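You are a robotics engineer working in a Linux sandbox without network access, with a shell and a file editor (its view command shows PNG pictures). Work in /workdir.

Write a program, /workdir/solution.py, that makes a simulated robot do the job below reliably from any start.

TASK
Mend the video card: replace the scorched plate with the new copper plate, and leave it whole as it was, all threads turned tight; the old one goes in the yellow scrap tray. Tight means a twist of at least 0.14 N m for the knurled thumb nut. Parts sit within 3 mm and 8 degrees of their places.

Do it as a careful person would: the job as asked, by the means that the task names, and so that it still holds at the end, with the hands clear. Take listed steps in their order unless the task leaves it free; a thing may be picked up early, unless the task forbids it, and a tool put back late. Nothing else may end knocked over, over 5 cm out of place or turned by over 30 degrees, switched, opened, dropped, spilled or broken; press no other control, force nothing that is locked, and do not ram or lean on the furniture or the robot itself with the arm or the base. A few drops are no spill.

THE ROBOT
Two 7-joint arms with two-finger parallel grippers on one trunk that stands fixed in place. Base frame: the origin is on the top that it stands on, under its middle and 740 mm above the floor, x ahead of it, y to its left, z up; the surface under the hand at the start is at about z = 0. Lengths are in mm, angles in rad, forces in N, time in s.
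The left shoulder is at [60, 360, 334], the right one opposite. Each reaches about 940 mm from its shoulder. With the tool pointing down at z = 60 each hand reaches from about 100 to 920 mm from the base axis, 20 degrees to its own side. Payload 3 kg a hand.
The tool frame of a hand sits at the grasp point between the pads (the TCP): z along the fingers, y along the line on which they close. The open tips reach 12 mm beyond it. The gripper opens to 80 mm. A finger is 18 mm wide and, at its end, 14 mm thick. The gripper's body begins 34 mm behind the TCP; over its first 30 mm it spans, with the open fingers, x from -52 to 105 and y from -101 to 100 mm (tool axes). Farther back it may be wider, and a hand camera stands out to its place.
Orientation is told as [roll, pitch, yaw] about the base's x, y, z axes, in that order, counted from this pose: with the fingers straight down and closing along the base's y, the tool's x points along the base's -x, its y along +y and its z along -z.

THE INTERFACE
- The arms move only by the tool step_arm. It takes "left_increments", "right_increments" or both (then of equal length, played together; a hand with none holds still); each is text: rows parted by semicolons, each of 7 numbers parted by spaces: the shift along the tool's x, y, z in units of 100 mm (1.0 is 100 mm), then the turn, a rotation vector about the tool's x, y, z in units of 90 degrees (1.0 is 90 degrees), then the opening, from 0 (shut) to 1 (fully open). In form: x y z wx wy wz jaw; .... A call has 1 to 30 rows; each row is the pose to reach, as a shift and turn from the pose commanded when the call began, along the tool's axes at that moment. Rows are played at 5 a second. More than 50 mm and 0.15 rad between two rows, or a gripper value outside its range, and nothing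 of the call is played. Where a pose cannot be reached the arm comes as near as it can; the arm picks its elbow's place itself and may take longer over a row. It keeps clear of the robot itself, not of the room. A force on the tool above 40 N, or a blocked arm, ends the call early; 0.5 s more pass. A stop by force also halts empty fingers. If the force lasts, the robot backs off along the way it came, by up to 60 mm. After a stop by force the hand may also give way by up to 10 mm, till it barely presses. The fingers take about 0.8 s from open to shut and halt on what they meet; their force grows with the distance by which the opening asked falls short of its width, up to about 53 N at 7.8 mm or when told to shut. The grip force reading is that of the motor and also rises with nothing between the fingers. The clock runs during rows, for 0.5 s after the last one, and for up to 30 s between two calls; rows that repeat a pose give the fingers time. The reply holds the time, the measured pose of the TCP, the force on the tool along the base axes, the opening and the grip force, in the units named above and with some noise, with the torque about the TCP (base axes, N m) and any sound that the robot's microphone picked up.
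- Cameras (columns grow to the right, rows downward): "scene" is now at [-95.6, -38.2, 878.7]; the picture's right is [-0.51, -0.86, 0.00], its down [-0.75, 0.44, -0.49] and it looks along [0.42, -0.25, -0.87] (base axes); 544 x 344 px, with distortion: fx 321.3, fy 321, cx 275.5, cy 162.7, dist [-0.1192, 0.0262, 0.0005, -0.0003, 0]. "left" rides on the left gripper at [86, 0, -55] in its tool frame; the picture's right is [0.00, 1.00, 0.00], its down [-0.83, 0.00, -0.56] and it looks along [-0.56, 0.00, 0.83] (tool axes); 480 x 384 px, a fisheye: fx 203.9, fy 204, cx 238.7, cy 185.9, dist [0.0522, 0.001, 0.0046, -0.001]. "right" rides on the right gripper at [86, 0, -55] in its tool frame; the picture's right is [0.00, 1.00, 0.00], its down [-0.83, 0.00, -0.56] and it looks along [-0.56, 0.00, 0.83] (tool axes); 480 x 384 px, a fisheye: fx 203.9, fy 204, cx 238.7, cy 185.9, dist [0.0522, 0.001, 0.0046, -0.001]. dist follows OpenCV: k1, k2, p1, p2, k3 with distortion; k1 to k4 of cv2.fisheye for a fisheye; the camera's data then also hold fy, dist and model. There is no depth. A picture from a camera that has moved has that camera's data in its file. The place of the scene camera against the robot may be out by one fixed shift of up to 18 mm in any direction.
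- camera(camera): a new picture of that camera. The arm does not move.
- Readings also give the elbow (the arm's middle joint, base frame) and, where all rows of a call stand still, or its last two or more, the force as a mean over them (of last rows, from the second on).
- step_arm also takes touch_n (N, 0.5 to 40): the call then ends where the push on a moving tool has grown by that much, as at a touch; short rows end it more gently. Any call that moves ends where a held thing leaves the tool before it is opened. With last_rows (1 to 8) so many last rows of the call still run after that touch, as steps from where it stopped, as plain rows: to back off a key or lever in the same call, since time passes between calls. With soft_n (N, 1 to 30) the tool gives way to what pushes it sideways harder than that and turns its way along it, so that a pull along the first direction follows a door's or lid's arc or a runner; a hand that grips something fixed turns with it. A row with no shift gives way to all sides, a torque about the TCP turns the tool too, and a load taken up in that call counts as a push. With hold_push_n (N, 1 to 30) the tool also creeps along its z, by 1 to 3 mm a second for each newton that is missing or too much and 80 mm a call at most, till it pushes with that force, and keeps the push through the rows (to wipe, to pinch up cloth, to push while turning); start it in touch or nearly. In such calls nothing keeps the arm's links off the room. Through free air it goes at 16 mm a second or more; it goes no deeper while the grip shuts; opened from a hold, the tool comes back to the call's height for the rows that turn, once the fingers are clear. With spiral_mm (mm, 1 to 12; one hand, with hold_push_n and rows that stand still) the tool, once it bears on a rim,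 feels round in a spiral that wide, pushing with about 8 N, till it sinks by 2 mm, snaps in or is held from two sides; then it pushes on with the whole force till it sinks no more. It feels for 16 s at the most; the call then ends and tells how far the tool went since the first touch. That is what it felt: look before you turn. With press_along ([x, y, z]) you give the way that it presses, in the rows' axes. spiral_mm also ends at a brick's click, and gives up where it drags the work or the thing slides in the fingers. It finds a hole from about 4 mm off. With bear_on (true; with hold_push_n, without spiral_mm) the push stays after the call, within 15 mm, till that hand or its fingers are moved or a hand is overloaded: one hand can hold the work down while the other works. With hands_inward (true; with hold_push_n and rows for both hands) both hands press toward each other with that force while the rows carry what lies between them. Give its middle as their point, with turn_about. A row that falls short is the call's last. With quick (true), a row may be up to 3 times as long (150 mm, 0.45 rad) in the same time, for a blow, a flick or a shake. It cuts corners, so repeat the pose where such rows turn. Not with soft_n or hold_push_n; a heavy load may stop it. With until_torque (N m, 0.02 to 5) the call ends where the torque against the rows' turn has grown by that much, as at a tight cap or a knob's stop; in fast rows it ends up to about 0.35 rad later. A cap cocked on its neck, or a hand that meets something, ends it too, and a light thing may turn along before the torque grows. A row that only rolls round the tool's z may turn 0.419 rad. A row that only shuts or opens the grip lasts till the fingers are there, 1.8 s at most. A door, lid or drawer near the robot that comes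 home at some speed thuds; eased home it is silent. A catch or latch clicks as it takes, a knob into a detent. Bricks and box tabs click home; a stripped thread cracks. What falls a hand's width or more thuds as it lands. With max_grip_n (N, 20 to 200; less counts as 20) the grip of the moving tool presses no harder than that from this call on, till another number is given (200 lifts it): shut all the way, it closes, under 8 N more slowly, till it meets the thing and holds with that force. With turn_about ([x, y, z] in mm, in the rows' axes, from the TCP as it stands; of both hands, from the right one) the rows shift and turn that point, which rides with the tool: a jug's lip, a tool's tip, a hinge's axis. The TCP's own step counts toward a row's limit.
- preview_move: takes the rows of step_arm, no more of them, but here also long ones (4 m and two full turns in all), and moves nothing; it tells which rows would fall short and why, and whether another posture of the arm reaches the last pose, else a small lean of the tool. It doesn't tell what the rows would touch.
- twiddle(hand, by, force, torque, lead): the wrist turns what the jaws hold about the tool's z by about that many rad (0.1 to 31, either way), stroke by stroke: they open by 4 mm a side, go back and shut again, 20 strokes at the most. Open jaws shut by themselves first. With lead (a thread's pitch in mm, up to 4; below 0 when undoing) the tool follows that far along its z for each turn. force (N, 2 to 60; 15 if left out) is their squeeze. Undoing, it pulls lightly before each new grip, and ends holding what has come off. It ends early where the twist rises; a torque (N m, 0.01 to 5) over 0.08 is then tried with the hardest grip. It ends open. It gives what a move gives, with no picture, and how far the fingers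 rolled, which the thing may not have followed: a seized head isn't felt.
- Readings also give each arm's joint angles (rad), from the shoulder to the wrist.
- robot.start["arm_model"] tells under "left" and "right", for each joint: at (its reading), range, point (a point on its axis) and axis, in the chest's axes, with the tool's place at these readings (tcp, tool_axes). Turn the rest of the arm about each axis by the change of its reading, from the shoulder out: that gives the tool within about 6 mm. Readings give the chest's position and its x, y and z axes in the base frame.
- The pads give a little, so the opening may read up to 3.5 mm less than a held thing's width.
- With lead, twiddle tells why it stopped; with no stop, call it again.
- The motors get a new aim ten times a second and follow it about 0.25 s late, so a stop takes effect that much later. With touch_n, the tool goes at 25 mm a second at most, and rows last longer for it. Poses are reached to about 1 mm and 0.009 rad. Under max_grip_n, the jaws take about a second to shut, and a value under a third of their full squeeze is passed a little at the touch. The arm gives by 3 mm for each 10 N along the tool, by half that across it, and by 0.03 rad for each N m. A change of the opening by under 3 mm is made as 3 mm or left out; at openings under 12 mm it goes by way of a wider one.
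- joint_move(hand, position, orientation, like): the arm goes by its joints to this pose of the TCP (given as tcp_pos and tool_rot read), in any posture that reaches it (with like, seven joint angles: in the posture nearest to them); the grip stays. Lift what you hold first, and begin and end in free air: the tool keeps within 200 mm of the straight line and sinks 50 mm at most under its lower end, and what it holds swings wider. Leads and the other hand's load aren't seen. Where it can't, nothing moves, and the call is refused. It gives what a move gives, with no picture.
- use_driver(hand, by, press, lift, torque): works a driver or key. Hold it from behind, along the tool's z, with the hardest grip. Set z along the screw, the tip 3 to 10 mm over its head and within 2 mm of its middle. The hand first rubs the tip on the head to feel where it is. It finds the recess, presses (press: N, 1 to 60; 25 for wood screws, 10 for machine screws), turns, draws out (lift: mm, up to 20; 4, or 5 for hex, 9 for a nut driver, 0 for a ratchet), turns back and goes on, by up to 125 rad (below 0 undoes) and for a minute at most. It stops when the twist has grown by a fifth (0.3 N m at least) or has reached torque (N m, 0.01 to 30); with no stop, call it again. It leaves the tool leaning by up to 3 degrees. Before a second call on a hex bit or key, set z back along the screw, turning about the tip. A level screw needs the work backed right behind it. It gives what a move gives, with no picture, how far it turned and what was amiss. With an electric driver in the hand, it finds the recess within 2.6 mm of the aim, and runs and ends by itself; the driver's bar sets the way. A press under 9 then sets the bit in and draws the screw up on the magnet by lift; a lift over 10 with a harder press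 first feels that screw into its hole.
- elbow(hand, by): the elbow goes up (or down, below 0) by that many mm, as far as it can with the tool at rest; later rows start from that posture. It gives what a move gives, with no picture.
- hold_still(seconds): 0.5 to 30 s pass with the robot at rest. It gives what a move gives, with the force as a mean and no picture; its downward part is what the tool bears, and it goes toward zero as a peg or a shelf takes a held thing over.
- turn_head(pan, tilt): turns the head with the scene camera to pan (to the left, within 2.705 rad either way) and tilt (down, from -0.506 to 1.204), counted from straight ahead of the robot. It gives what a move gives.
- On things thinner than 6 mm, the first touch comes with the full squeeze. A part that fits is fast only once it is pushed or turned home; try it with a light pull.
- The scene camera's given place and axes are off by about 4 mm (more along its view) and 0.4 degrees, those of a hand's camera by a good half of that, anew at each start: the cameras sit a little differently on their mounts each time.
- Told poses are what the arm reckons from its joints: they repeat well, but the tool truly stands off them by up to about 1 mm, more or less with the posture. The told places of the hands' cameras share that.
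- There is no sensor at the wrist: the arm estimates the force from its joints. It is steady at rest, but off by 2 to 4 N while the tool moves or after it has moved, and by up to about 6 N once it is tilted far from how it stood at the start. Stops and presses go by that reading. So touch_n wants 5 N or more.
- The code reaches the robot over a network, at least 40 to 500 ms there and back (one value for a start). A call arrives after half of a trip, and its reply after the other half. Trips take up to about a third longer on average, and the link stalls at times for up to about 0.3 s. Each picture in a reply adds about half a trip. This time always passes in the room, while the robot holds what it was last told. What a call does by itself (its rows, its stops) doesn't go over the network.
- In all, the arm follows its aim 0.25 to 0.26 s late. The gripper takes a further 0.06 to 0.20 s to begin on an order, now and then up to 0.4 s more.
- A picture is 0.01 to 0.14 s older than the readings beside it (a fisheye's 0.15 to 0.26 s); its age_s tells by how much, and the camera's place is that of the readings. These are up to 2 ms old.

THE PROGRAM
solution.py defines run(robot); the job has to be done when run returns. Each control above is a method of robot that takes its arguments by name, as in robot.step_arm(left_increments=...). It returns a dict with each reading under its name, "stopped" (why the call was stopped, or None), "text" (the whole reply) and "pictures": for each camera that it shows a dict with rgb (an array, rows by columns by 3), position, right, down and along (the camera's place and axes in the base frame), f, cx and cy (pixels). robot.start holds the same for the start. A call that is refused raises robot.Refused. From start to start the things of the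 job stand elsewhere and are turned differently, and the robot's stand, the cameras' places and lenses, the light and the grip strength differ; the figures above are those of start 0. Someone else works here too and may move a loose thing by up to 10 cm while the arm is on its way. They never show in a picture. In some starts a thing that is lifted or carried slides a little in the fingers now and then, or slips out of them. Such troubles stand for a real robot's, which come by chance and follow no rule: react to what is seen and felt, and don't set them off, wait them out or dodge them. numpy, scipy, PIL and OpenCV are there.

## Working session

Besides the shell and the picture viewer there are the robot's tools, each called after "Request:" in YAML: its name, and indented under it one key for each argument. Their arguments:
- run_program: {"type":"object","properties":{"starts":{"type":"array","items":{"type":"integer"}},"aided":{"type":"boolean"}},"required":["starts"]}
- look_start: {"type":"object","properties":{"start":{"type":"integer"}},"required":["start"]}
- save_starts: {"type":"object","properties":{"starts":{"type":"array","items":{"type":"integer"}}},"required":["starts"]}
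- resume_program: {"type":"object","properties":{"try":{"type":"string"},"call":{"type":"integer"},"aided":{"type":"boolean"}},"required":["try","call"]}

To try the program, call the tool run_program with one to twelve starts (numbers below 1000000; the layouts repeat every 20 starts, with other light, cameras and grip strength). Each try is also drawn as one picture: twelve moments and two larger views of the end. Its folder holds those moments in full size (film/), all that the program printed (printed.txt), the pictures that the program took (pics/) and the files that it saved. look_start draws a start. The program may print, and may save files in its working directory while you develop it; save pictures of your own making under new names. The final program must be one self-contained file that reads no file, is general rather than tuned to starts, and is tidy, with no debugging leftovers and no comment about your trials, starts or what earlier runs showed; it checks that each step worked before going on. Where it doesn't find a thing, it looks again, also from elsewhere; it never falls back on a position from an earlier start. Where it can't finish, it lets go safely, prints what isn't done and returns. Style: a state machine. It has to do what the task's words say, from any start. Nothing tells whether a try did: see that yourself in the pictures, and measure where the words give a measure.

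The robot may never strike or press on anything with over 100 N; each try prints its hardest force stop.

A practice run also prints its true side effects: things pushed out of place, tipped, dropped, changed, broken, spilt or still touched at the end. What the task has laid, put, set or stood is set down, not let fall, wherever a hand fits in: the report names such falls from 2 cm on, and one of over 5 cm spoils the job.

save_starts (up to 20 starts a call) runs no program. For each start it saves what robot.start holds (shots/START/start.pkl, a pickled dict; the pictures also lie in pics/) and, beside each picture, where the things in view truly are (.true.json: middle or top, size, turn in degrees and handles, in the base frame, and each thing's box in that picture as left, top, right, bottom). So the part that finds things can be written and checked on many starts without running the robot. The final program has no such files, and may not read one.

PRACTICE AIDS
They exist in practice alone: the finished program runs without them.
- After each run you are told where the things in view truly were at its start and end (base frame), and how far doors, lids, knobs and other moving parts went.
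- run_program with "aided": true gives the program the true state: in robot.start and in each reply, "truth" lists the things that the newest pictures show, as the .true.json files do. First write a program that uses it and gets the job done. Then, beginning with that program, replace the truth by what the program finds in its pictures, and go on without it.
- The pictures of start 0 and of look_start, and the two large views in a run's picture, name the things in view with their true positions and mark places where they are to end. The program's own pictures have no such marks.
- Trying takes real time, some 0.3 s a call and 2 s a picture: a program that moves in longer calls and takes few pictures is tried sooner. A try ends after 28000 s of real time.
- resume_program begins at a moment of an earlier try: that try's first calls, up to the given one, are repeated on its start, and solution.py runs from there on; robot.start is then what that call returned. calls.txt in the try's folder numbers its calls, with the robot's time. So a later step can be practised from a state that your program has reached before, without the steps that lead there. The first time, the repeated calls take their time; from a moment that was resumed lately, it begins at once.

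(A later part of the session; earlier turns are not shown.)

```bash
cd /workdir; cat src/40_arm.py
```

```text
# ----------------------------------------------------------------------------- moving an arm

REST = np.array([-1.2, -0.15, 0.0, 1.9, 0.0, 1.8, -0.8])
ROLL_STEP = 0.4
TURN_STEP = 0.14
HOP = 0.4
FULL_GRIP = 200


class Trouble(Exception):
    """A step did not work out; the job looks again and tries anew."""


class NoWay(Trouble):
    """The arm can't get to where it is needed."""


class Bumped(Trouble):
    """The arm has met something on a way that seemed free."""


def rows_text(start, rows):
    """(pose, opening) rows as the robot takes them, with turns that count on past a half turn."""
    lines, before = [], np.zeros(3)
    for tool, jaw in rows:
        step = inv(start) @ tool
        turn = turn_of(step)
        axis = turn / max(norm(turn), 1e-9)
        before = min((turn, turn - 2 * math.pi * axis), key=lambda choice: norm(choice - before))
        lines.append(' '.join('%.5f' % value for value in (*step[:3, 3] / 100, *before / (math.pi / 2), jaw)))
    return '; '.join(lines)


def rolled(tool, angle, rise=0.0):
    """Close poses that turn the tool clockwise about the upright through its grasp point while it rises."""
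    axis, step = (np.array([0.0, 0.0, 1.0]), ROLL_STEP) if tilt_of(tool) < 0.05 else (-tool[2, :3], TURN_STEP)
    count = math.ceil(abs(angle) / step)
    return [shifted(tool @ pose(turn=axis * angle * i / count), z=rise * i / count) for i in range(1, count + 1)]


class Arm:
    """One arm: its readings, the pose it was last told, its camera and its moves."""

    def __init__(self, robot, hand, room):
        self.robot, self.hand, self.room = robot, hand, room
        self.take(robot.start)
        self.aim = self.tool.copy()
        self.jaw = min(1.0, self.width / 80)
        self.lens_shift, self.calibrated = np.zeros(6), False
        self.whites = [white_of(robot.start['pictures'][hand])]

    def take(self, reply):
        def reading(name):
            return np.array(reply[f'{self.hand}_{name}'], float)

        self.stopped = reply['stopped']
        self.tool = pose(reading('tcp_pos'), Rotation.from_euler('xyz', reading('tool_rot')).as_rotvec()) @ FINGERS_DOWN
        self.force = reading('mean force' if f'{self.hand}_mean force' in reply else 'force')
        self.twist = reading('moment')[2]
        self.width = float(reading('grip_width'))
        self.joints = self.room.joints[self.hand] = reading('joint angles')

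    def look(self):
        picture = self.robot.camera(camera=self.hand)['pictures'][self.hand]
        if self.tool[2, 3] > UNSEEN_HEIGHT:
            self.whites.append(white_of(picture))
        return View(picture, self.lens_shift, self.tool, self.width, np.median(self.whites, 0))

    def play(self, rows, **options):
        """Plays (pose, opening) rows; tells whether the arm got to the last one."""
        for first in range(0, len(rows), 30):
            part = rows[first:first + 30]
            self.take(self.robot.step_arm(**{self.hand + '_increments': rows_text(self.aim, part)}, **options))
            self.aim, self.jaw = part[-1]
            distance, angle = gap(self.aim, self.tool)
            if self.stopped or distance > 6 or angle > 0.06:
                self.aim = self.tool.copy()
                return False
        return True

    def move(self, *path, speed=120.0, jaw=None, rest=0, **options):
        jaw = self.jaw if jaw is None else jaw
        tools = densify([self.aim, *path], speed / 5, TURN_STEP)
        return self.play([(tool, jaw) for tool in tools + tools[-1:] * rest], **options)

    def set_jaw(self, width, **options):
        return self.play([(self.aim, min(1.0, width / 80))] * 3, **options)

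    def settle(self, target, lever=10.0, close=0.35):
        """Corrects the aim till the tool stands at a pose that it is near, coming down on it each time."""
        for _ in range(5):
            miss = inv(self.tool) @ target
            ends = np.array([(-lever, 0, 0), (lever, 0, 0)])
            if norm((carry(miss, ends) - ends) * (1, 1, 0.6), axis=-1).max() < close:
                return
            aim = self.aim @ blend(np.eye(4), miss, 0.65)
            if not self.move(shifted(aim, z=4), aim, speed=40, rest=1):
                raise Trouble('the hand did not get to its place')

    def lower(self, depth, force=5.0, speed=15.0):
        """Goes straight down till it touches; tells whether it did."""
        self.move(shifted(self.aim, z=-depth), speed=speed, touch_n=force)
        return bool(self.stopped)

    def feel_round(self, radius, force=5.0):
        """Bears down and feels round in a spiral for the opening that the held thing fits."""
        down = self.aim[2, :3] * -1
        self.play([(self.aim, self.jaw)] * 3, hold_push_n=force, spiral_mm=radius, press_along=down.tolist())
        self.aim = self.tool.copy()

    def hover(self, tool, rise, **options):
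        """Goes up or down to a height over a pose."""
        now = self.aim[2, 3] - tool[2, 3]
        rises = np.linspace(now, rise, 2 + int(abs(rise - now) / 22))[1:]
        return self.move(*(raised(self.hand, tool, height) for height in rises), **options)

    def rise(self, height=TRAVEL_HEIGHT, **options):
        if self.aim[2, 3] < height - 1:
            self.hover(self.aim, height - self.aim[2, 3], **options)

    def can_follow(self, path):
        rows = densify([self.aim, *path], 400, 1.5)
        if len(rows) > 30:
            rows = rows[:3] + rows[3:-3:math.ceil((len(rows) - 6) / 24)] + rows[-3:]
        text = rows_text(self.aim, [(tool, self.jaw) for tool in rows])
        return 'would fall short' not in self.robot.preview_move(**{self.hand + '_increments': text})['text']

    def hop(self, joints):
        tool = tool_pose(self.hand, joints)
        angles = Rotation.from_matrix((tool @ FINGERS_DOWN)[:3, :3]).as_euler('xyz')
        try:
            self.take(self.robot.joint_move(hand=self.hand, position=tool[:3, 3].tolist(),
                                            orientation=angles.tolist(), like=joints.tolist()))
        except self.robot.Refused:
            return False
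        arrived = not self.stopped and gap(tool, self.tool)[0] < 6
        self.aim = tool if arrived else self.tool.copy()
        if self.stopped:
            raise Bumped('the arm met something on its way')
        return arrived and norm(np.subtract(*link_frames([joints, self.joints])[0]), axis=-1).max() < 35

    def travel(self, goal, seeds=(0, 1, 2)):
        """Goes to a posture through free air, in hops short enough to keep to the route; tells whether it got there."""
        for seed in seeds:
            route = self.room.route(self.hand, self.joints, goal, seed)
            if route is None:
                continue
            hops = []
            for a, b in zip([self.joints] + route, route):
                count = max(1, math.ceil(np.abs((b - a) * JOINT_WEIGHTS).max() / HOP))
                hops += [a + (b - a) * i / count for i in range(1, count + 1)]
            if all(self.hop(joints) for joints in hops):
                return True
        return False

    def stand_by(self):
        self.rise()
        return self.travel(REST)

    def get_ready(self, options, wanted=6):
        """Travels to the start of the best (cost, path, detail) option that it can follow; gives the detail.

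        After one that fails it tries those in other postures first, and narrow routes last.
        """
        self.rise()
        plans, unreached = self.room.plans(self.hand, options, wanted), []
        for _ in range(min(6, len(plans))):
            posture, path, detail = plans.pop(0)
            if not self.travel(posture, seeds=(0, 1)):
                unreached.append((posture, path, detail))
            elif self.can_follow(path):
                return detail
            plans.sort(key=lambda plan: np.abs((plan[0] - posture) * JOINT_WEIGHTS).max() < 0.5)
        for posture, path, detail in unreached:
            if self.travel(posture, seeds=(2,)) and self.can_follow(path):
                return detail
        raise NoWay('the arm found no way')

    def way_on(self, options):
        """The detail of the best option that the arm can follow as it stands."""
        for _, path, detail in self.room.plans(self.hand, options, 3, from_here=True)[:8]:
            if self.can_follow(path):
                return detail
        raise NoWay('the arm found no way on')
```

```bash
cd /workdir; cat src/50_vision.py
```

```text
# ----------------------------------------------------------------------------- seeing

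HAND_CAMERA = np.array([86.0, 0.0, -55.0])


class View:
    """A picture with its camera's model. A hand's view also knows the tool's pose and the opening.

    Its value is the brightness as a multiple of the picture's usual one.
    """

    def __init__(self, picture, lens_shift=np.zeros(6), tool=None, width=80.0, white=np.ones(3)):
        self.told = level(*picture['position'])
        axes = np.array([picture['right'], picture['down'], picture['along']], float).T
        self.told[:3, :3] = Rotation.from_matrix(axes).as_matrix()
        self.focal = np.array([picture['f'], picture.get('fy', picture['f'])], float)
        self.centre = np.array([picture['cx'], picture['cy']], float)
        self.dist = np.array(picture['dist'], float)
        self.fisheye = picture['model'] == 'fisheye'
        self.tool, self.width = tool, width
        self.rgb = cv2.GaussianBlur(np.asarray(picture['rgb'] / white, np.float32), (0, 0), 0.7)
        self.hue, self.saturation, value = cv2.split(cv2.cvtColor(self.rgb, cv2.COLOR_RGB2HSV))
        self.value = value / np.median(value[value > 25])
        self.correct(lens_shift)

    def correct(self, lens_shift):
        self.camera = self.told @ pose(lens_shift[:3], lens_shift[3:])
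        self.eye = self.camera[:3, 3]

    def bend(self, radius):
        """The lens's factor on an angle from the axis (fisheye) or on its tangent."""
        terms = self.dist if self.fisheye else self.dist[[0, 1, 4]]
        return 1 + sum(k * radius ** (2 * i + 2) for i, k in enumerate(terms))

    def project(self, points):
        local = (np.asarray(points, float) - self.eye) @ self.camera[:3, :3]
        sideways = norm(local[..., :2], axis=-1, keepdims=True) + 1e-9
        angle = np.arctan2(sideways, local[..., 2:])
        radius = angle if self.fisheye else np.tan(np.minimum(angle, 1.0))
        return local[..., :2] / sideways * radius * self.bend(radius) * self.focal + self.centre

    def on_plane(self, pixels, z):
        flat = (np.asarray(pixels, float) - self.centre) / self.focal
        radius = bent = norm(flat, axis=-1, keepdims=True) + 1e-9
        for _ in range(10):
            radius = bent / self.bend(radius)
        angle = radius if self.fisheye else np.arctan(radius)
        ray = np.concatenate([flat / bent * np.sin(angle), np.cos(angle)], -1) @ self.camera[:3, :3].T
        return self.eye + ray * (self.eye[2] - z) / np.maximum(-ray[..., 2:], 0.02)

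    def shows(self, points):
        """Which points lie in the picture and are not hidden by the camera's own hand."""
        pixels = self.project(points)
        shown = ((pixels > 3) & (pixels < np.array(self.rgb.shape[1::-1]) - 4)).all(-1)
        if self.tool is None:
            return shown
        shown &= norm(pixels - self.centre, axis=-1) < 228
        ray = carry(inv(self.tool), points) - HAND_CAMERA
        shown &= ray[..., 2] > -0.37 * ray[..., 0]
        for x in (11, 0, -11):
            share = (x - HAND_CAMERA[0]) / np.minimum(ray[..., 0], -1e-6)
            y, z = np.abs(share * ray[..., 1]) - self.width / 2, HAND_CAMERA[2] + share * ray[..., 2]
            shown &= ~((share < 1.05) & (z < 15) & (y > -3) & (y < 26 - 0.6 * z))
        return shown

    def sample(self, image, pixels):
        grid = np.asarray(pixels, np.float32).reshape(-1, 2)
        rows = np.resize(grid, (len(grid) // 1024 + 1, 1024, 2))
        values = cv2.remap(np.asarray(image, np.float32), rows, None, cv2.INTER_LINEAR, borderMode=cv2.BORDER_REPLICATE)
        return values.reshape(-1, *image.shape[2:])[:len(grid)].reshape(np.shape(pixels)[:-1] + image.shape[2:])


def white_of(picture):
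    """A hand camera's colour cast, from the white body of the hand at the bottom of its picture."""
    body = np.median(picture['rgb'][-40:-10, 150:330].reshape(-1, 3), 0) + 1.0
    return body / body.mean()


def colour_at(views, colour, points):
    """For each view and point: 1 where it has the colour, 0 where not, nan where it isn't shown."""
    return np.array([np.where(view.shows(points), view.sample(colour(view), view.project(points)), np.nan)
                     for view in views])


def mean_of(values, axis=None, least=1):
    """The mean of what is known, and 0 where too little is."""
    known = np.isfinite(values).sum(axis)
    return np.where(known >= least, np.nansum(values, axis) / np.maximum(known, 1), 0.0)


def hue_within(view, middle, spread):
    return np.abs(wrap(view.hue - middle, 360)) < spread


def red(view):
    return hue_within(view, 2, 12) & (view.saturation > 0.36) & (view.value > 0.3)


def copper(view):
    return hue_within(view, 23, 8) & (view.saturation > 0.46) & (view.value > 0.55)


def brown(view):
    return hue_within(view, 22, 18) & (view.saturation > 0.15) & (view.value < 0.95)


def yellow(view):
    return hue_within(view, 42, 9) & (view.saturation > 0.6) & (view.value > 0.3)


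def blue(view):
    return hue_within(view, 204, 20) & (view.saturation > 0.28) & (view.value > 0.2)


def deep_blue(view):
    return hue_within(view, 219, 14) & (view.saturation > 0.36) & (view.value > 0.3)


def wood(view):
    return hue_within(view, 39, 9) & (np.abs(view.saturation - 0.44) < 0.16) & (view.value > 0.6)


def bare(view):
    return blue(view) | wood(view)


def pale(view):
    return (view.saturation < 0.22) & (view.value > 0.6)


def paper(view):
    return (view.saturation < 0.27) * np.clip(view.value / 0.7, 0, 1) ** 2


def redness(view):
    return view.rgb[..., 0] - view.rgb[..., 1]


def warmth(view):
    return view.rgb[..., 0] - view.rgb[..., 2]


def yellowness(view):
    return (view.rgb[..., 0] + view.rgb[..., 1]) / 2 - 2 * view.rgb[..., 2]


def whiteness(view):
    return view.rgb.min(-1)


def darkness(view):
    return -view.rgb.max(-1)


def any_colour(view):
    return view.rgb


def rectangle(length, width, spacing):
    """Points round a rectangle, its corners left out, with their outward normals."""
    rim = []
    for normal, reach, span in (((1, 0), length, width), ((-1, 0), length, width),
                                ((0, 1), width, length), ((0, -1), width, length)):
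        for along in np.linspace(-span / 2, span / 2, round(span / spacing) + 2)[1:-1]:
            rim.append((normal[0] * reach / 2 + normal[1] * along, normal[1] * reach / 2 + normal[0] * along, *normal))
    return np.array(rim)


def circle(x, radius, count, outward=1):
    angles = (np.arange(count) + 0.5) * 2 * math.pi / count
    cos, sin = np.cos(angles), np.sin(angles)
    return np.stack([x + radius * cos, radius * sin, outward * cos, outward * sin], -1)


def wall(rim, top, foot):
    """Outline rows (x, y, normal x, normal y, top, foot) of an upright wall."""
    return np.column_stack([rim, np.tile([top, foot], (len(rim), 1))])


def outline_seen(kind, place, view):
    """A thing's outline as a view sees it: a wall that faces the camera ends at its foot, and its top hides what's behind."""
    eye, outline = carry(inv(place), view.eye), kind.outline
    facing = ((eye[:2] - outline[:, :2]) * outline[:, 2:4]).sum(-1) > 0
    points = np.column_stack([outline[:, :2], np.where(facing, outline[:, 5], outline[:, 4])])
    normals = np.column_stack([outline[:, 2:4], np.zeros(len(outline))])
    at_top = points + (eye - points) * (points[:, 2:] / (points[:, 2:] - eye[2]))
    hidden = (points[:, 2] < 0) & (np.abs(at_top[:, :2]) < np.array(kind.face) / 2).all(-1)
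    shown = view.shows(carry(place, np.nan_to_num(points))) & ~np.isnan(points[:, 2]) & ~hidden
    return points[shown], normals[shown]


def find_edges(view, image, place, points, normals, reach):
    """Where a grey image falls off across an outline, or a coloured one changes: pixels, normals and strengths."""
    pixels = view.project(carry(place, points))
    along = view.project(carry(place, points + 0.1 * np.cross(normals, (0, 0, 1)))) - pixels
    across = along[:, ::-1] * (1, -1) / (norm(along, axis=-1, keepdims=True) + 1e-9)
    outward = view.project(carry(place, points + 0.1 * normals)) - pixels
    across *= np.where((across * outward).sum(-1, keepdims=True) < 0, -1, 1)
    width = np.clip(reach * view.focal[0] / norm(carry(place, points) - view.eye, axis=-1), 2, 30)[:, None]
    steps = np.arange(-math.ceil(width.max()) - 1.5, math.ceil(width.max()) + 2, 0.5)
    line = pixels[:, None] + steps[:, None] * across[:, None]
    profile = sum(view.sample(image, line + side * across[:, None, ::-1] * (1, -1)) for side in (-1, 0, 1)) / 3
    fall, steps = profile[:, :-4] - profile[:, 4:], steps[2:-2]
    if fall.ndim == 3:
        fall = norm(fall, axis=-1) / 2
    best = np.clip((fall * np.exp(-(steps / width) ** 2 / 2) * (np.abs(steps) <= width)).argmax(1), 1, len(steps) - 2)
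    before, peak, after = (fall[np.arange(len(best)), best + i] for i in (-1, 0, 1))
    offset = steps[best] + 0.5 * np.clip((after - before) / np.maximum(4 * peak - 2 * before - 2 * after, 1e-3), -1, 1)
    return pixels + offset[:, None] * across, across, peak


LYING_FLAT = (30, 30, 1e-3, 1e-5, 1e-5, 0.5)
LEVEL_ANYWHERE = (30, 30, 30, 1e-5, 1e-5, 0.5)
ANY_POSE = (30, 30, 30, 0.3, 0.3, 0.5)
LENS_SPREAD = (3, 3, 3, 0.001, 0.001, 0.001)


def fit_outline(views, kind, channel, start, spread=LYING_FLAT, reach=8.0, frame=None, calibrate=False):
    """Moves a thing's outline onto the edges in views. Gives its pose and the share of it that lies on edges.

    The spread tells how freely it shifts and turns, in its own frame or in the given one.
    With calibrate, the views' camera is corrected as well, and the correction is given third.
    """
    images = [channel(view) for view in views]
    spread = np.array(tuple(spread) + (LENS_SPREAD if calibrate else ()), float)
    change, frame = np.zeros(len(spread)), start if frame is None else frame

    def placed(values):
        for view in views if calibrate else ():
            view.correct(values[6:])
        return frame @ pose(values[:3], values[3:6]) @ inv(frame) @ start

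    def misses(values):
        trial = placed(values)
        return np.concatenate([((view.project(carry(trial, points)) - pixels) * across).sum(-1)
                               for view, points, pixels, across, _ in found])

    for window in (reach, reach, reach / 2, reach / 4, 1.0, 0.7):
        place, found = placed(change), []
        for view, image in zip(views, images):
            points, normals = outline_seen(kind, place, view)
            if len(points) >= 0.2 * len(kind.outline):
                found.append((view, points, *find_edges(view, image, place, points, normals, window)))
        if not found:
            return place, 0.0, change[6:]
        strength = np.concatenate([item[4] for item in found])
        trust = np.clip(strength / max(12.0, 0.6 * np.median(strength)), 0, 1) ** 2
        miss = misses(change)
        slope = np.stack([misses(change + 1e-4 * unit) - miss for unit in np.eye(len(change))], -1) / 1e-4 * spread
        step = np.zeros(len(change))
        for scale in np.geomspace(max(0.6, window), 0.6, 6):
            weight = trust / (1 + ((miss + slope @ step) / scale) ** 2) ** 2 / scale ** 2
            step = -np.linalg.solve(slope.T * weight @ slope + np.eye(len(step)), slope.T * weight @ miss + change / spread)
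        change = change + step * spread
    ranges = np.concatenate([norm(carry(place, points) - view.eye, axis=-1) / view.focal[0] for view, points, *_ in found])
    on_edges = (np.abs(misses(change)) < np.maximum(1.0, 0.35 / ranges)) & (trust > 0.2)
    return placed(change), float(on_edges.mean()), change[6:]
```

```bash
cd /workdir; cat src/55_things.py
```

```text
# ----------------------------------------------------------------------------- the things of the job

STUD_SPACING = 86.0
BOARD_TOP = 12.0
STUD_TOP = 65.5
SHROUD_TOP = 52.0
FAN_TOP = 48.0
SEAT_TOP = 20.0
NUT_TOP = 76.0
NUT_LOOSE_TOP = 81.0
HOLDER_TOP = 19.0
TRAY_FLOOR = 4.0
LEAFLET_WIDTH = 420.0
LEAFLET_LEAN = 0.47
CLEAR_FIT = 0.85
# (x, y, top, length, width) of the card's base, lugs, board, edge connector, pocket and clamps.
CARD_PIECES = ((0, 0, 5, 226, 92), (0, 0, 9, 268, 24), (0, 0, 12, 202, 70), (-23, -38, 12, 88, 8), (0, 0, 17, 46, 46),
               (70, 38, 16, 18, 15), (70, -38, 16, 18, 15), (-70, 38, 16, 18, 15))


def shroud_outline():
    rim = rectangle(160, 58, 4)
    sides, ends = rim[rim[:, 2] == 0], rim[(rim[:, 2] != 0) & (np.abs(rim[:, 1]) > 11)]
    fans = [wall(circle(x, 22.6, 32, -1), 0, np.nan) for x in (-33, 33)]
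    return np.vstack([wall(sides, 0, -10.5), wall(ends, 0, np.nan), *fans])


def sink_outline():
    """Its two eyes and their necks, the fins next to the fans, its sides, and the fans' hubs and screws."""
    ring, neck, block = circle(86, 8, 24), rectangle(158, 13.6, 2), rectangle(125.8, 58, 4)
    fin = block[block[:, 2] > 0] * (1, 1, -1, 1)
    screws = [circle(33 + x, 1.9, 4) + (0, y, 0, 0) for x in (-21.6, 21.6) for y in (-21.6, 21.6)]
    eye = np.vstack([ring[ring[:, 0] > 82], circle(86, 3.1, 12, -1), neck[(neck[:, 0] > 73) & (neck[:, 2] == 0)]])
    end = np.vstack([wall(eye, -25, -25), wall(fin, -12, -12), wall(np.vstack([circle(33, 8.1, 12), *screws]), 0, 0)])
    return np.vstack([end, end * (-1, 1, -1, 1, 1, 1), wall(block[block[:, 2] == 0][::3], -8, -28)])


def lying_nut_outline():
    """The knob and its narrower collar as they show from above, with the nut's axis along x."""
    rows = []
    for radius, end, xs in ((10.0, 9, np.arange(-8, 9, 2)), (6.6, -15, (-14, -12.5, -11))):
        rows += [(x, side * radius, 0, side, 0.22 * radius, -0.22 * radius) for x in xs for side in (-1, 1)]
        for angle in np.linspace(-0.6, 0.6, 6):
            height = radius * math.cos(angle)
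            rows.append((end, radius * math.sin(angle), np.sign(end), 0, height, -height))
    return np.array(rows + [(-9, y, -1, 0, 4, -4) for y in (-9, -8.3, 8.3, 9)])


def grip_pose(yaw, depth, along, pitch):
    """The tool in a part's frame, with its camera's side raised by pitch and its tips so deep under the top."""
    tip = 12 * math.cos(pitch) + 9 * abs(math.sin(pitch))
    return level(0, 0, 0, yaw) @ level(along, 0, tip - depth) @ FINGERS_DOWN @ pose(turn=(0, pitch, 0))


@dataclasses.dataclass(eq=False)
class Kind:
    """A kind of thing, how it looks and how it is gripped. A thing's pose is that of the middle of its top."""

    size: tuple
    period: float  # the turn that leaves it the same, 0 if any does
    face: tuple  # the size of its top
    colour: object
    outline: np.ndarray
    channels: tuple  # images in which its outline may show
    patches: tuple = ()  # (x, length, width) of what has its colour, if not the whole top
    pieces: tuple = None  # as a box has them
    tries: int = 2  # of fitting the outline, from guesses a little apart
    sure: float = 0.45  # the least share of the outline that must show
    blur: float = 0.0  # what one view can't tell of its place
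    lean: float = 0.75  # how far it may lean while it is carried
    opening: float = 80.0
    holds: tuple = ()  # (cost, depth, shift along it, pitch) of its grips
    spare: tuple = (np.eye(4), 0.0, ())  # frame, width and holds of grips that will only do to lay it aside

    def __post_init__(self):
        yaws = sorted({*self.same_looks().round(6), round(math.pi, 6)})
        self.grips = [(cost, grip_pose(yaw, *hold)) for cost, *hold in self.holds for yaw in yaws]
        frame, self.spare_width, spare_holds = self.spare
        self.spare_grips = [(cost, frame @ grip_pose(yaw, *hold)) for cost, *hold in spare_holds for yaw in yaws]
        self.patches = self.patches or ((0, *self.face),)
        self.is_long = self.size[0] > 2 * self.size[1]
        self.depth = max((hold[1] for hold in self.holds), default=0.0)
        spans = (np.linspace(-side, side, 2 + side // 20) / 2 for side in self.size[:2])
        self.underside = grid(*spans, -self.size[2]).reshape(-1, 3)
        self.body = np.vstack([self.underside * (1, 1, share) for share in (0, 0.5, 1)])

    def width_in(self, grip):
        return self.spare_width if any(grip is spare for _, spare in self.spare_grips) else self.size[1]

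    def same_looks(self):
        return np.arange(0, 2 * math.pi - 0.01, self.period or math.pi / 6)

    def fit(self, views, guess, spread=LYING_FLAT, frame=None):
        """The pose near a guess that fits the views, and how sure it is that this thing lies there."""
        spread = tuple(spread[:5]) + (spread[5] if self.period else 1e-5,)
        axes, chance, best = guess if frame is None else frame, np.random.default_rng(0), (guess, 0.0)
        face = np.array([grid(*(np.linspace(-side, side, 8) / 2 for side in size)) + (x, 0, 0) for x, *size in self.patches])
        for attempt, channel in zip(range(self.tries), itertools.cycle(self.channels)):
            nudge = chance.normal(0, np.minimum(spread, (3, 3, 4, 0.03, 0.03, 0.04))) * (attempt >= len(self.channels))
            start = axes @ pose(nudge[:3], nudge[3:]) @ inv(axes) @ guess
            place, quality, _ = fit_outline(views, self, channel, start, spread, 7.0, frame)
            if frame is None:
                quality *= min(1.0, float(mean_of(colour_at(views, self.colour, carry(place, face)), least=8)) / 0.45)
            if quality > best[1] + 0.03:
                best = place, quality
            if quality > CLEAR_FIT:
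                break
        return best

    def fit_held(self, view, guess):
        """The same for a thing between the pads, where it can do little but sink and, if it is long, tip."""
        spread = (1.2, 1, 10, 0.005, 0.3 if self.is_long else 0.005, 0.01)
        return self.fit([view], guess, spread, level(*view.tool[:3, 3], yaw_of(view.tool)))

    def guesses(self, views, near, z, reach, count=4):
        """Poses at a height round a point where the thing's colour shows in about its shape."""
        step = max(2.0, self.face[1] / 12)
        offsets = np.arange(-reach - self.face[0], reach + self.face[0], step)
        points = grid(near[0] + offsets, near[1] + offsets, z)
        seen = mean_of(colour_at(views, self.colour, points), 0).astype(np.float32)
        half = math.ceil(0.75 * self.face[0] / step) + 3
        patch = grid(*[np.arange(-half, half + 1) * step] * 2)
        yaws, scores = np.arange(0, max(self.period, 0.1), 0.13), []
        for yaw in yaws:
            turned = carry(level(0, 0, 0, -yaw), patch)[..., :2]
            beyond = np.min([(np.abs(turned - (x, 0)) - np.array(size) / 2).max(-1) for x, *size in self.patches], 0)
            inside, round_it = beyond < 0, (beyond > step) & (beyond < 4 * step)
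            scores.append(cv2.filter2D(seen, -1, (inside / inside.sum() - round_it / round_it.sum()).astype(np.float32)))
        score = np.max(scores, 0) * (norm(points[..., :2] - near[:2], axis=-1) < reach)
        for _ in range(count):
            cell = np.unravel_index(score.argmax(), score.shape)
            if score[cell] < 0.12:
                return
            yaw = yaws[np.argmax([layer[cell] for layer in scores])]
            for turn in np.arange(8) * math.pi / 4 if self.period > math.pi else (0,):
                yield level(*points[cell], yaw + turn)
            score[norm(points - points[cell], axis=-1) < 0.7 * self.face[0]] = 0

    def find(self, views, near, z, reach, spread=LYING_FLAT):
        """The pose of the thing within reach of a point, or None."""
        fits = [self.fit(views, guess, spread) for guess in self.guesses(views, near, z, reach)]
        place, quality = max(fits, key=lambda fit: fit[1], default=(None, 0.0))
        return place if quality > self.sure else None


NUT_OUTLINE = np.vstack([wall(circle(0, 9.9, 24), 0, 0), wall(circle(0, 2.6, 8, -1), 0, 0)])
PLATE_OUTLINE = np.vstack([wall(rectangle(40, 40, 3), 0, 0), wall(rectangle(40, 40, 3), np.nan, -6)])
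PLATE_HOLDS = ((0, 4.5, 0, 0.0), (5, 4.5, 0, 0.2), (10, 4.5, 0, 0.4), (14, 4.5, 0, 0.5), (17, 4.5, 0, 0.58),
               (19, 4.5, 0, 0.65), (21, 4.5, 0, 0.72), (18, 3, 8, 0.3), (18, 3, -8, -0.3), (20, 3, 8, 0.45),
               (22, 3, 8, 0.58), (24, 3, 12, 0.52), (25, 3, 12, 0.62), (22, 3, -10, 0.0), (22, 3, 10, 0.0))
SHROUD = Kind((188, 58, 29), math.pi, (160, 58), red, shroud_outline(), (redness,),
              pieces=((0, 0, 0, 160, 58, 29), (0, 0, 0, 188, 16, 29)),
              holds=((0, 11, 0, 0.0), (6, 11, 15, 0.0), (8, 11, 0, 0.15), (9, 11, 25, 0.15), (12, 11, 38, 0.2),
                     (16, 11, 52, 0.25), (18, 11, 52, 0.4), (10, 7, 0, 0.0), (22, 11, 68, 0.2)),
              spare=(np.eye(4), 16, ((28, 11, 91, 0.0), (30, 11, 92.5, 0.2))))
SINK = Kind((188, 58, 28), math.pi, (118, 52), deep_blue, sink_outline(), (any_colour, whiteness),
            patches=((-33, 11, 11), (33, 11, 11)), tries=24, sure=0.55, lean=0.35,
            pieces=((0, 0, 0, 118, 52, 8), (0, 0, -8, 126, 58, 20), (0, 0, -25, 188, 16, 3)),
            holds=((0, 24, 0, 0.15), (3, 24, 12, 0.2), (7, 24, 24, 0.25), (13, 24, 36, 0.3), (16, 24, 42, 0.2),
                   (19, 24, 48, 0.2), (24, 24, 53, 0.2), (9, 20, 0, 0.1), (14, 15, 0, 0.0), (24, 15, 22, 0.1)))
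NUT = Kind((20, 20, 24), 0, (17, 17), pale, NUT_OUTLINE, (whiteness, any_colour), tries=12, sure=0.6, blur=2.5,
           opening=38.0, holds=((0, 20, 0, 0.0), (5, 20, 0, -0.12), (9, 20, 0, 0.25), (13, 10, 0, 0.0)))
# A lying nut's pose is that of the middle of its knob. A slanting grip lets the hand stand it up on its stud.
LYING_NUT = Kind((30, 20, 9.25), 2 * math.pi, (20, 18), pale, lying_nut_outline(), (whiteness, any_colour),
                 pieces=((-3, 0, 9.25, 24, 20, 18.5),), sure=0.6, lean=1.9, opening=38.0,
                 holds=((0, 7, 2.5, 0.72), (2, 7, 2.5, 0.62), (6, 7, -1.5, -0.42), (10, 7, 1, 0.3), (14, 7, 0, 0.0),
                        (7, 3, 2.5, 0.72), (16, 2, 0, 0.0)),
                 spare=(level(-3, 0, 0, math.pi / 2), 24, ((18, 6, 0, 0.0), (22, 6, 0, 0.4), (24, 2, 0, 0.0))))
KNOB_IN_NUT = pose((0, 0, -9), (0, -math.pi / 2, 0))
NEW_PLATE = Kind((40, 40, 6), math.pi / 2, (40, 40), copper, PLATE_OUTLINE, (any_colour, warmth), tries=8,
                 opening=51.0, holds=PLATE_HOLDS)
OLD_PLATE = Kind((40, 40, 6), math.pi / 2, (40, 40), brown, wall(rectangle(40, 40, 3), 0, np.nan), (warmth, darkness),
                 blur=2.0, opening=51.0, holds=PLATE_HOLDS)
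TRAY = Kind((104, 104, 24), math.pi / 2, (104, 104), yellow, wall(rectangle(104, 104, 8), 0, -24), (yellowness,),
            pieces=((0, 0, -20, 104, 104, 4), (50, 0, 0, 4, 104, 24), (-50, 0, 0, 4, 104, 24),
                    (0, 50, 0, 104, 4, 24), (0, -50, 0, 104, 4, 24)))


class Part:
    """A loose thing: where it is, where it was at first, and how far it has been dealt with."""

    def __init__(self, name, kind, room):
        self.name, self.kind, self.room = name, kind, room
        self.place = self.home = None
        self.fitted = self.tight = False

    def put(self, place):
        self.place = place
        self.room.low[self.name] = Box(place, self.kind.size, self.kind.pieces)

    def begin_at(self, place):
        self.home = place
        self.put(place)

    def is_at(self, place, within):
        return norm(self.place[:3, 3] - place[:3, 3]) < within

    def is_parked(self):
        return self.place[2, 3] < self.kind.size[2] + 4


def red_patches(view):
    """Where a view shows large red patches on a blue ground, the likeliest first."""
    count, labels = cv2.connectedComponents(cv2.dilate(red(view).astype(np.uint8), np.ones((3, 3))))
    found = []
    for label in range(1, count):
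        pixels = np.argwhere(labels == label)[:, ::-1]
        middle = view.on_plane(pixels.mean(0), SHROUD_TOP)
        if len(pixels) > 25 and norm(middle[:2]) < 900:
            ground = mean_of(colour_at([view], blue, middle * (1, 1, 0) + grid(*[np.linspace(-130, 130, 14)] * 2)))
            found.append((len(pixels) * (float(ground) + 0.02), middle))
    return [middle for _, middle in sorted(found, key=lambda item: -item[0])]


def find_leaflet(views, card):
    """The pose of the middle of the leaflet's lower edge, with y pointing behind it, or None.

    Seen from the front it is a pale band of known width with the coloured table before and beside it.
    """
    step, half = 5.0, LEAFLET_WIDTH / 2
    offsets = np.arange(-600, 600, step)
    x, y = np.moveaxis(grid(np.arange(-56, 57) * step, np.arange(-8, 9) * step)[..., :2], -1, 0)
    band = (np.abs(x) < half) & (y > 0) & (y < 30)
    before = (np.abs(x) < half) & (y < 0) & (y > -30)
    beside = (np.abs(x) > half + 12) & (np.abs(y - 5) < 20)
    ground = grid(offsets, offsets)
    seen = mean_of(colour_at(views, paper, carry(card, ground)), 0).astype(np.float32)
    best, best_score = None, 0.45
    for yaw in np.arange(-0.7, 0.7, 0.02):
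        cells = (carry(level(0, 0, 0, yaw), ground)[..., :2] - offsets[0]) / step
        turned = cv2.remap(seen, cells.astype(np.float32), None, cv2.INTER_LINEAR)
        inside, *outside = (cv2.filter2D(turned, -1, (part / part.sum()).astype(np.float32))
                            for part in (band, before, beside & (x < 0), beside & (x > 0)))
        score = inside - outside[0] - 0.25 * (outside[1] + outside[2])
        score *= (np.abs(ground[..., 0]) < 250) & (np.abs(ground[..., 1] - 210) < 160)
        cell = np.unravel_index(score.argmax(), score.shape)
        if score[cell] > best_score:
            best, best_score = card @ level(0, 0, 0, yaw) @ level(*ground[cell]), score[cell]
    return best


def leaflet_solids(edge):
    face = edge @ pose(turn=(-LEAFLET_LEAN, 0, 0)) @ level(0, 10, 300)
    return [Box(face, (LEAFLET_WIDTH + 30, 20, 300)), Box(edge @ level(0, 170, 268), (LEAFLET_WIDTH + 30, 70, 268))]


def card_solids(card):
    pieces = [(x, y, top - 18, length, width, top) for x, y, top, length, width in CARD_PIECES]
    solids = {'board': Box(card @ level(0, 0, 18), (262, 86, 18), pieces),
              'bracket': Box(card @ level(-101, 0, 28), (4, 76, 28))}
    for end in (-1, 1):
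        solids[f'stud {end}'] = Box(card @ level(end * STUD_SPACING, 0, STUD_TOP), (4, 4, STUD_TOP))
    return solids
```

```bash
cd /workdir; cat src/60_handling.py
```

```text
# ----------------------------------------------------------------------------- looking round and handling parts

OVERVIEW_HEIGHT = 325.0
HAND_UNDERSIDE = np.vstack([grid((-30, 0, 30), np.linspace(-100, 100, 9), -34).reshape(-1, 3),
                            grid((-9, 9), (-40, -20, 20, 40), 12).reshape(-1, 3), [(87, 0, -41), (105, 0, -41)]])
DETOURS = [(0, 0), (4, 60), (4, -60), (8, 130), (8, -130)]
FIRM_HOLD = 2.5
RIM_DEPTH = 3.5
FINGER_ROOM = 2.4
STEEPEST_TOOL = 1.3
NUT_LIFT = 15.0
THREAD_PITCH = 0.7
FLAT_ANGLE = math.pi / 4
TURNING_GAP = 32.0
TURNINGS = [(0, 5, 0.0), (1, 4, 0.0), (3, 3, 0.0), (7, 2, 0.0), (10, 2, 0.2), (10, 2, -0.2),
            (17, 1, 0.0), (19, 1, 0.25), (19, 1, -0.25)]  # (cost, flats in a stroke, pitch)


def underside_with(part, grip):
    """The lowest points of the hand and of the part that it holds, in the tool's frame."""
    return np.vstack([HAND_UNDERSIDE, carry(inv(grip), part.kind.underside)])


def squared(held, grip):
    """How a part sits once the pads have shut on it: they leave it only its shift and turn in their plane."""
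    off = held @ grip
    return pose(off[:3, 3] * (1, 0, 1), turn_of(off) * (0, 1, 0)) @ inv(grip)


class Handling:
    """The working arm's skills: to look round, and to pick up, carry, set down, insert and turn parts."""

    def __init__(self, arm, room):
        self.arm, self.room = arm, room
        self.carried = None
        self.held, self.width = np.eye(4), 0.0
        self.misses = []
        self.pocket = np.eye(4)
        self.chance = np.random.default_rng(0)
        self.variety = 0.0

    def varied(self, options):
        """Options by their cost, which after a trouble is shaken a little so that the next try differs."""
        return cheapest_first((cost + self.variety * self.chance.random(), *rest) for cost, *rest in options)

    def look_round(self, centre, height):
        """Views of a point from above it, or as near as the arm gets, with the hand turned four ways."""
        arm, options = self.arm, []
        yaw, offsets = yaw_of(arm.tool @ FINGERS_DOWN), (0, -40, 40, -90, 90, -150, 150)
        for x, y, turn, lift in itertools.product(offsets, offsets, (0, -1, 1), (0, 50)):
            tool = level(centre[0] + x, centre[1] + y, height + lift, yaw + turn) @ FINGERS_DOWN
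            options.append((math.hypot(x, y) * 25 / height + abs(turn) + lift / 5, [tool], None))
        arm.get_ready(self.varied(options), wanted=3)
        arm.set_jaw(80)
        views, stand = [arm.look()], arm.joints
        for turn in (1, 2, 3, -1, -2, -3):
            posture = stand + np.eye(7)[6] * turn * 1.35 * np.sign(stand[6] + 0.8)
            if len(views) < 4 and self.room.slack(arm.hand, posture, travelling=True) > 0 and arm.travel(posture):
                arm.set_jaw(80)
                views.append(arm.look())
        return views

    def is_at_pocket(self, tool):
        return gap(self.pocket, tool)[0] < 22

    def clears_rim(self, tool):
        """The plate's pocket has notches for the fingers only in the middle of two sides; elsewhere they stay above its rim."""
        local = inv(self.pocket) @ tool
        tips = carry(local, [(-9, 0, 12), (9, 0, 12)])
        return not self.is_at_pocket(tool) or abs(local[1, 1]) > 0.9 or tips[:, 2].min() > -RIM_DEPTH

    def may_end_at(self, tool):
        return self.clears_rim(tool) and tilt_of(tool) < STEEPEST_TOOL

    def opening_for(self, part, place, grip):
        """The widest opening that leaves the fingers room round a part, and how much room that is."""
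        width = part.kind.width_in(grip)
        openings = (part.kind.opening + width - part.kind.size[1], width + 10, width + 6)
        rooms = [min(self.room.finger_room(self.arm.hand, place @ grip, opening, part.name), (opening - width) / 2, 4)
                 for opening in openings]
        best = np.argmax(np.round(rooms, 1))
        return openings[best], rooms[best]

    def taking_cost(self, part, place, grip):
        """What speaks against taking a part there with a grip; inf if it can't be done. Troubles make it bolder."""
        hand, tool = self.arm.hand, place @ grip
        if not self.clears_rim(tool) or self.room.hand_slack([tool])[0] <= 0:
            return math.inf
        want = max(0.0, FINGER_ROOM - self.opening_for(part, place, grip)[1])
        if want > FINGER_ROOM + self.variety / 4 or not self.room.can_reach(hand, way_up(hand, tool)[::-1]):
            return math.inf
        return 8 * want + 14 * sum(np.less(gap(tool, missed), (4, 0.1)).all() for missed in self.misses)

    def choices(self, part, grips, targets, start=None):
        """Grips and targets that the hand has room for, as (cost, want of room, grip, target, first and last pose)."""
        for grip_cost, grip in grips:
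            first = part.place @ grip if start is None else start
            grip_cost += self.taking_cost(part, part.place, grip) if start is None else 0.0
            if grip_cost == math.inf:
                continue
            lasts = [target @ grip for _, target in targets]
            for (target_cost, target), last, slack in zip(targets, lasts, self.room.hand_slack(lasts)):
                want = max(0.0, AMPLE_SLACK - slack)
                if slack > (0 if start is None else -4) and self.may_end_at(last):
                    yield grip_cost + target_cost + want + 3 * gap(first, last)[1], want, grip, target, first, last

    def skims(self, part, grips, targets, start=None):
        """The ways to bring a part low over the table, from where it lies or from a tool's pose that holds it."""
        room, hand = self.room, self.arm.hand
        choices = [(cost + detour_cost, detour, *rest) for cost, *rest in self.choices(part, grips, targets, start)
                   for detour_cost, detour in DETOURS]
        for cost, detour, want, grip, target, first, last in self.varied(choices)[:2500]:
            chord = last[:2, 3] - first[:2, 3]
            aside = np.array([-chord[1], chord[0]]) * detour / max(norm(chord), 60)
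            way = room.skim([first, shifted(blend(first, last, 0.5), *aside), last], underside_with(part, grip))
            if room.tall_slack(carry_each(way, carry(inv(grip), part.kind.body)), -2.0).min() > 0:
                lead_in = way_up(hand, first)[::-1] if start is None else [first]
                yield cost - want, lead_in + way + way_up(hand, last), (grip, target, way)

    def way_down(self, part, grip, tool):
        """Poses from the height of travel down to a tool's; near the table they keep a held part straight."""
        above = self.room.skim([tool], underside_with(part, grip))[0]
        rise = TRAVEL_HEIGHT - above[2, 3]
        return [raised(self.arm.hand, above, rise * share) for share in (1, 0.6, 0.3) if rise > 0] + [above, tool]

    def can_come_down(self, part, grip, tool):
        with self.room.carrying(part.kind, grip):
            return self.room.can_reach(self.arm.hand, self.way_down(part, grip, tool))

    def grips_for(self, part, targets):
        """The grips with which a part can come down on one of the targets."""
        return [grip for _, grip in part.kind.grips
                if any(self.may_end_at(target @ grip) and self.can_come_down(part, grip, target @ grip)
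                       for _, target in targets)]

    def lifts(self, part, grips, targets):
        """The ways to lift a part high, with grips that can come down on a target from there."""
        usable = []
        for cost, _, grip, target, first, last in self.varied(self.choices(part, grips, targets))[:600]:
            if not any(grip is known for known in usable) and self.can_come_down(part, grip, last):
                usable.append(grip)
                lead_in = way_up(self.arm.hand, first)[:0:-1]
                yield cost, lead_in + self.way_down(part, grip, first)[::-1], (grip, target, None)

    def confirm(self, part, within=7.0):
        """Looks whether a part lies where it is thought to, and notes its exact place."""
        place, quality = part.kind.fit([self.arm.look()], part.place)
        distance, angle = gap(place, part.place)
        if quality < part.kind.sure or distance > within or angle > 0.15:
            raise Trouble(f'the {part.name} is not where it was')
        if distance > part.kind.blur:
            part.place = place

    def straddle(self, part, grip):
        """From above a part, brings the open fingers round it. A first touch may be just a swing of the reading."""
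        arm, kind = self.arm, part.kind
        arm.hover(part.place @ grip, kind.depth + 22, jaw=kind.opening / 80, rest=2)
        self.confirm(part)
        target, self.width = part.place @ grip, kind.width_in(grip)
        opening = self.opening_for(part, part.place, grip)[0]
        arm.hover(target, kind.depth + 10, jaw=opening / 80, rest=3 * (opening != kind.opening))
        if not any(arm.hover(target, 0, speed=20, rest=1, touch_n=7) for _ in range(2)):
            self.misses.append(target)
            raise Trouble(f'the fingers met something at the {part.name}')
        arm.settle(target, close=0.5)

    def holds(self):
        return self.width - 5 < self.arm.width < self.width + 0.8

    def shut_on(self, part):
        """Shuts the fingers on a part; where they meet the pocket's rim, they try a little higher."""
        arm, opening = self.arm, self.arm.width
        for _ in range(4):
            if arm.set_jaw(0, max_grip_n=FULL_GRIP):
                if not self.is_at_pocket(arm.tool) or arm.width < self.width - 0.1:
                    break
            arm.set_jaw(opening)
            arm.move(shifted(arm.aim, z=0.6), rest=2)
        if not self.holds():
            self.misses.append(arm.aim)
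            arm.set_jaw(opening)
            raise Trouble(f'the fingers missed the {part.name}')

    def fetch(self, part, targets, spare=False):
        """Picks a part up with a grip that lets it be brought to one of the targets; gives how far it slid."""
        arm, grips = self.arm, part.kind.grips + part.kind.spare_grips * spare
        self.room.low.pop(part.name, None)
        try:
            try:
                grip = arm.get_ready(self.skims(part, grips, targets))[0]
            except NoWay:
                grip = arm.get_ready(self.lifts(part, grips, targets))[0]
            self.straddle(part, grip)
            self.shut_on(part)
        finally:
            part.put(part.place)
        return self.lift(part, grip)

    def lift(self, part, grip):
        """Lifts a part that the fingers have shut on clear of what is round it; gives how far it slid."""
        arm, start = self.arm, self.arm.aim
        self.held = squared(inv(arm.tool) @ part.place, grip)
        self.carried, part.fitted = part, False
        del self.room.low[part.name]
        arm.move(*self.room.skim([start], underside_with(part, grip)), speed=25, rest=1, touch_n=14,
                 max_grip_n=FULL_GRIP)
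        if arm.stopped and self.holds():
            arm.lower(arm.aim[2, 3] - start[2, 3] + 1)
            self.release()
            raise Trouble(f'the {part.name} does not come away')
        self.check_hold()
        return self.slide()

    def check_hold(self):
        part = self.carried
        part.place = self.arm.tool @ self.held
        if not self.holds():
            self.carried = None
            raise Trouble(f'the {part.name} slipped out of the fingers')

    def slide(self):
        """Looks at the held part and notes how it sits; gives how far it has slid, inf where that doesn't show."""
        kind = self.carried.kind
        place, quality = kind.fit_held(self.arm.look(), self.arm.tool @ self.held)
        held = squared(inv(self.arm.tool) @ place, inv(self.held))
        slid = norm(carry(held, kind.underside) - carry(self.held, kind.underside), axis=-1).max()
        if quality < kind.sure or gap(held, self.held)[0] > kind.depth:
            return math.inf
        if slid > FIRM_HOLD:
            self.held = held
        return slid

    def bring(self, targets):
        """Carries the held part to above one of the targets, and gives that."""
        arm, part, grip = self.arm, self.carried, inv(self.held)
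        try:
            _, target, way = arm.way_on(self.skims(part, [(0, grip)], targets, arm.aim))
        except NoWay:
            arm.rise()
            self.check_hold()
            ways = ((cost, self.way_down(part, grip, target @ grip) + way_up(arm.hand, target @ grip), target)
                    for cost, target in targets if self.may_end_at(target @ grip))
            try:
                with self.room.carrying(part.kind, grip):
                    target = arm.get_ready(self.varied(ways))
            finally:
                self.check_hold()
            way = self.room.skim([target @ grip], underside_with(part, grip))
        arrived = arm.move(*way, speed=110, rest=2)
        self.check_hold()
        if not arrived:
            raise Trouble(f'the {self.carried.name} was held up on its way')
        return target

    def height_over(self, target):
        return (self.arm.tool @ self.held)[2, 3] - target[2, 3]

    def set_down(self, target):
        """Lowers the held part till it stands on something, and lets go."""
        arm = self.arm
        touched = arm.lower(max(1.0, self.height_over(target) - 10), 6, speed=25) or arm.lower(25, 6, speed=12)
        self.check_hold()
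        if not touched or self.height_over(target) > 11:
            self.room.low[f'blocked {len(self.room.low)}'] = Box(target, self.carried.kind.size)
            raise Trouble(f'the {self.carried.name} did not come to stand')
        self.release()

    def open_fingers(self):
        """Opens the fingers clear of whatever may be between them."""
        if self.arm.jaw * 80 < self.width + 5:
            self.arm.set_jaw(max(self.arm.width, self.width) + 8)

    def release(self):
        arm, part = self.arm, self.carried
        part.put(arm.tool @ self.held)
        self.carried = None
        arm.set_jaw(part.kind.opening)
        arm.rise(speed=70, rest=2)

    def insert(self, target, entry, play):
        """Lowers the held part into a seat that begins so high above its target; tells whether it is home."""
        arm, kind = self.arm, self.carried.kind
        ready = shifted(target, z=entry + 4) @ inv(self.held)
        arm.move(shifted(ready, z=4), ready, speed=40, rest=1, touch_n=7)
        arm.settle(ready, lever=kind.size[0] / 2)
        if not arm.lower(min(entry + 8, 12), speed=8) and entry > 4:
            arm.lower(entry - 4, speed=15)
        self.check_hold()
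        if self.height_over(target) > play:
            arm.feel_round(3)
            self.check_hold()
        return self.height_over(target) <= play

    def take_up_turning(self, nut, way):
        """Brings the open fingers round a nut with as much room to turn as can be had; gives the grip and the stroke."""
        options = []
        for (cost, flats, pitch), yaw in itertools.product(TURNINGS, np.linspace(0, 2 * math.pi, 48, endpoint=False)):
            grip, stroke = grip_pose(yaw, NUT.depth, 0, pitch), way * flats * FLAT_ANGLE
            tool = nut.place @ grip
            turning = [tool] + rolled(tool, stroke)
            want = max(0.0, AMPLE_SLACK - self.room.hand_slack(turning).min())
            turning = turning[:-1:2] + turning[-1:]
            path = way_up(self.arm.hand, tool)[:0:-1] + turning + turning[-2::-1]
            way_off = turning[1:] + way_up(self.arm.hand, shifted(turning[-1], z=NUT_LIFT)) if way < 0 else []
            options.append((cost + want, path + way_off, (grip, stroke)))
        grip, stroke = self.arm.get_ready(self.varied(options))
        self.straddle(nut, grip)
        return grip, stroke

    def rolled_from(self, start, stroke):
        """How far the tool stands from the start of a stroke, clockwise."""
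        return wrap(yaw_of(start) - yaw_of(self.arm.aim) - stroke / 2) + stroke / 2

    def turn(self, nut, start, stroke, squeeze):
        """Shuts the fingers on a nut and turns it as far as its thread leads.

        Gives the start of the next stroke, moved to where the nut has drawn the hand, and whether this one was whole.
        """
        arm, top = self.arm, nut.place[2, 3]
        rise = np.clip(top - stroke * THREAD_PITCH / (2 * math.pi), NUT_TOP, NUT_LOOSE_TOP) - top
        tools = [start] + rolled(start, stroke, rise)
        whole = arm.play([(tool, 0.0) for tool in tools + tools[-1:]], max_grip_n=squeeze)
        if whole and not self.holds():
            raise Trouble(f'the fingers missed the {nut.name}')
        rise *= np.clip(self.rolled_from(start, stroke) / stroke, 0, 1)
        nut.put(shifted(nut.place, z=rise))
        return shifted(start, *np.clip(0.4 * (arm.tool - start)[:2, 3], -0.6, 0.6), rise), whole

    def wind_back(self, start, stroke):
        """Opens the fingers and rolls back to the start of a stroke."""
        for _ in range(3):
            tools = [self.arm.aim] + rolled(start, self.rolled_from(start, stroke))[::-1] + [start]
            if self.arm.play([(tool, TURNING_GAP / 80) for tool in tools]):
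                return
        raise Trouble('the hand was held up at the nut')
```

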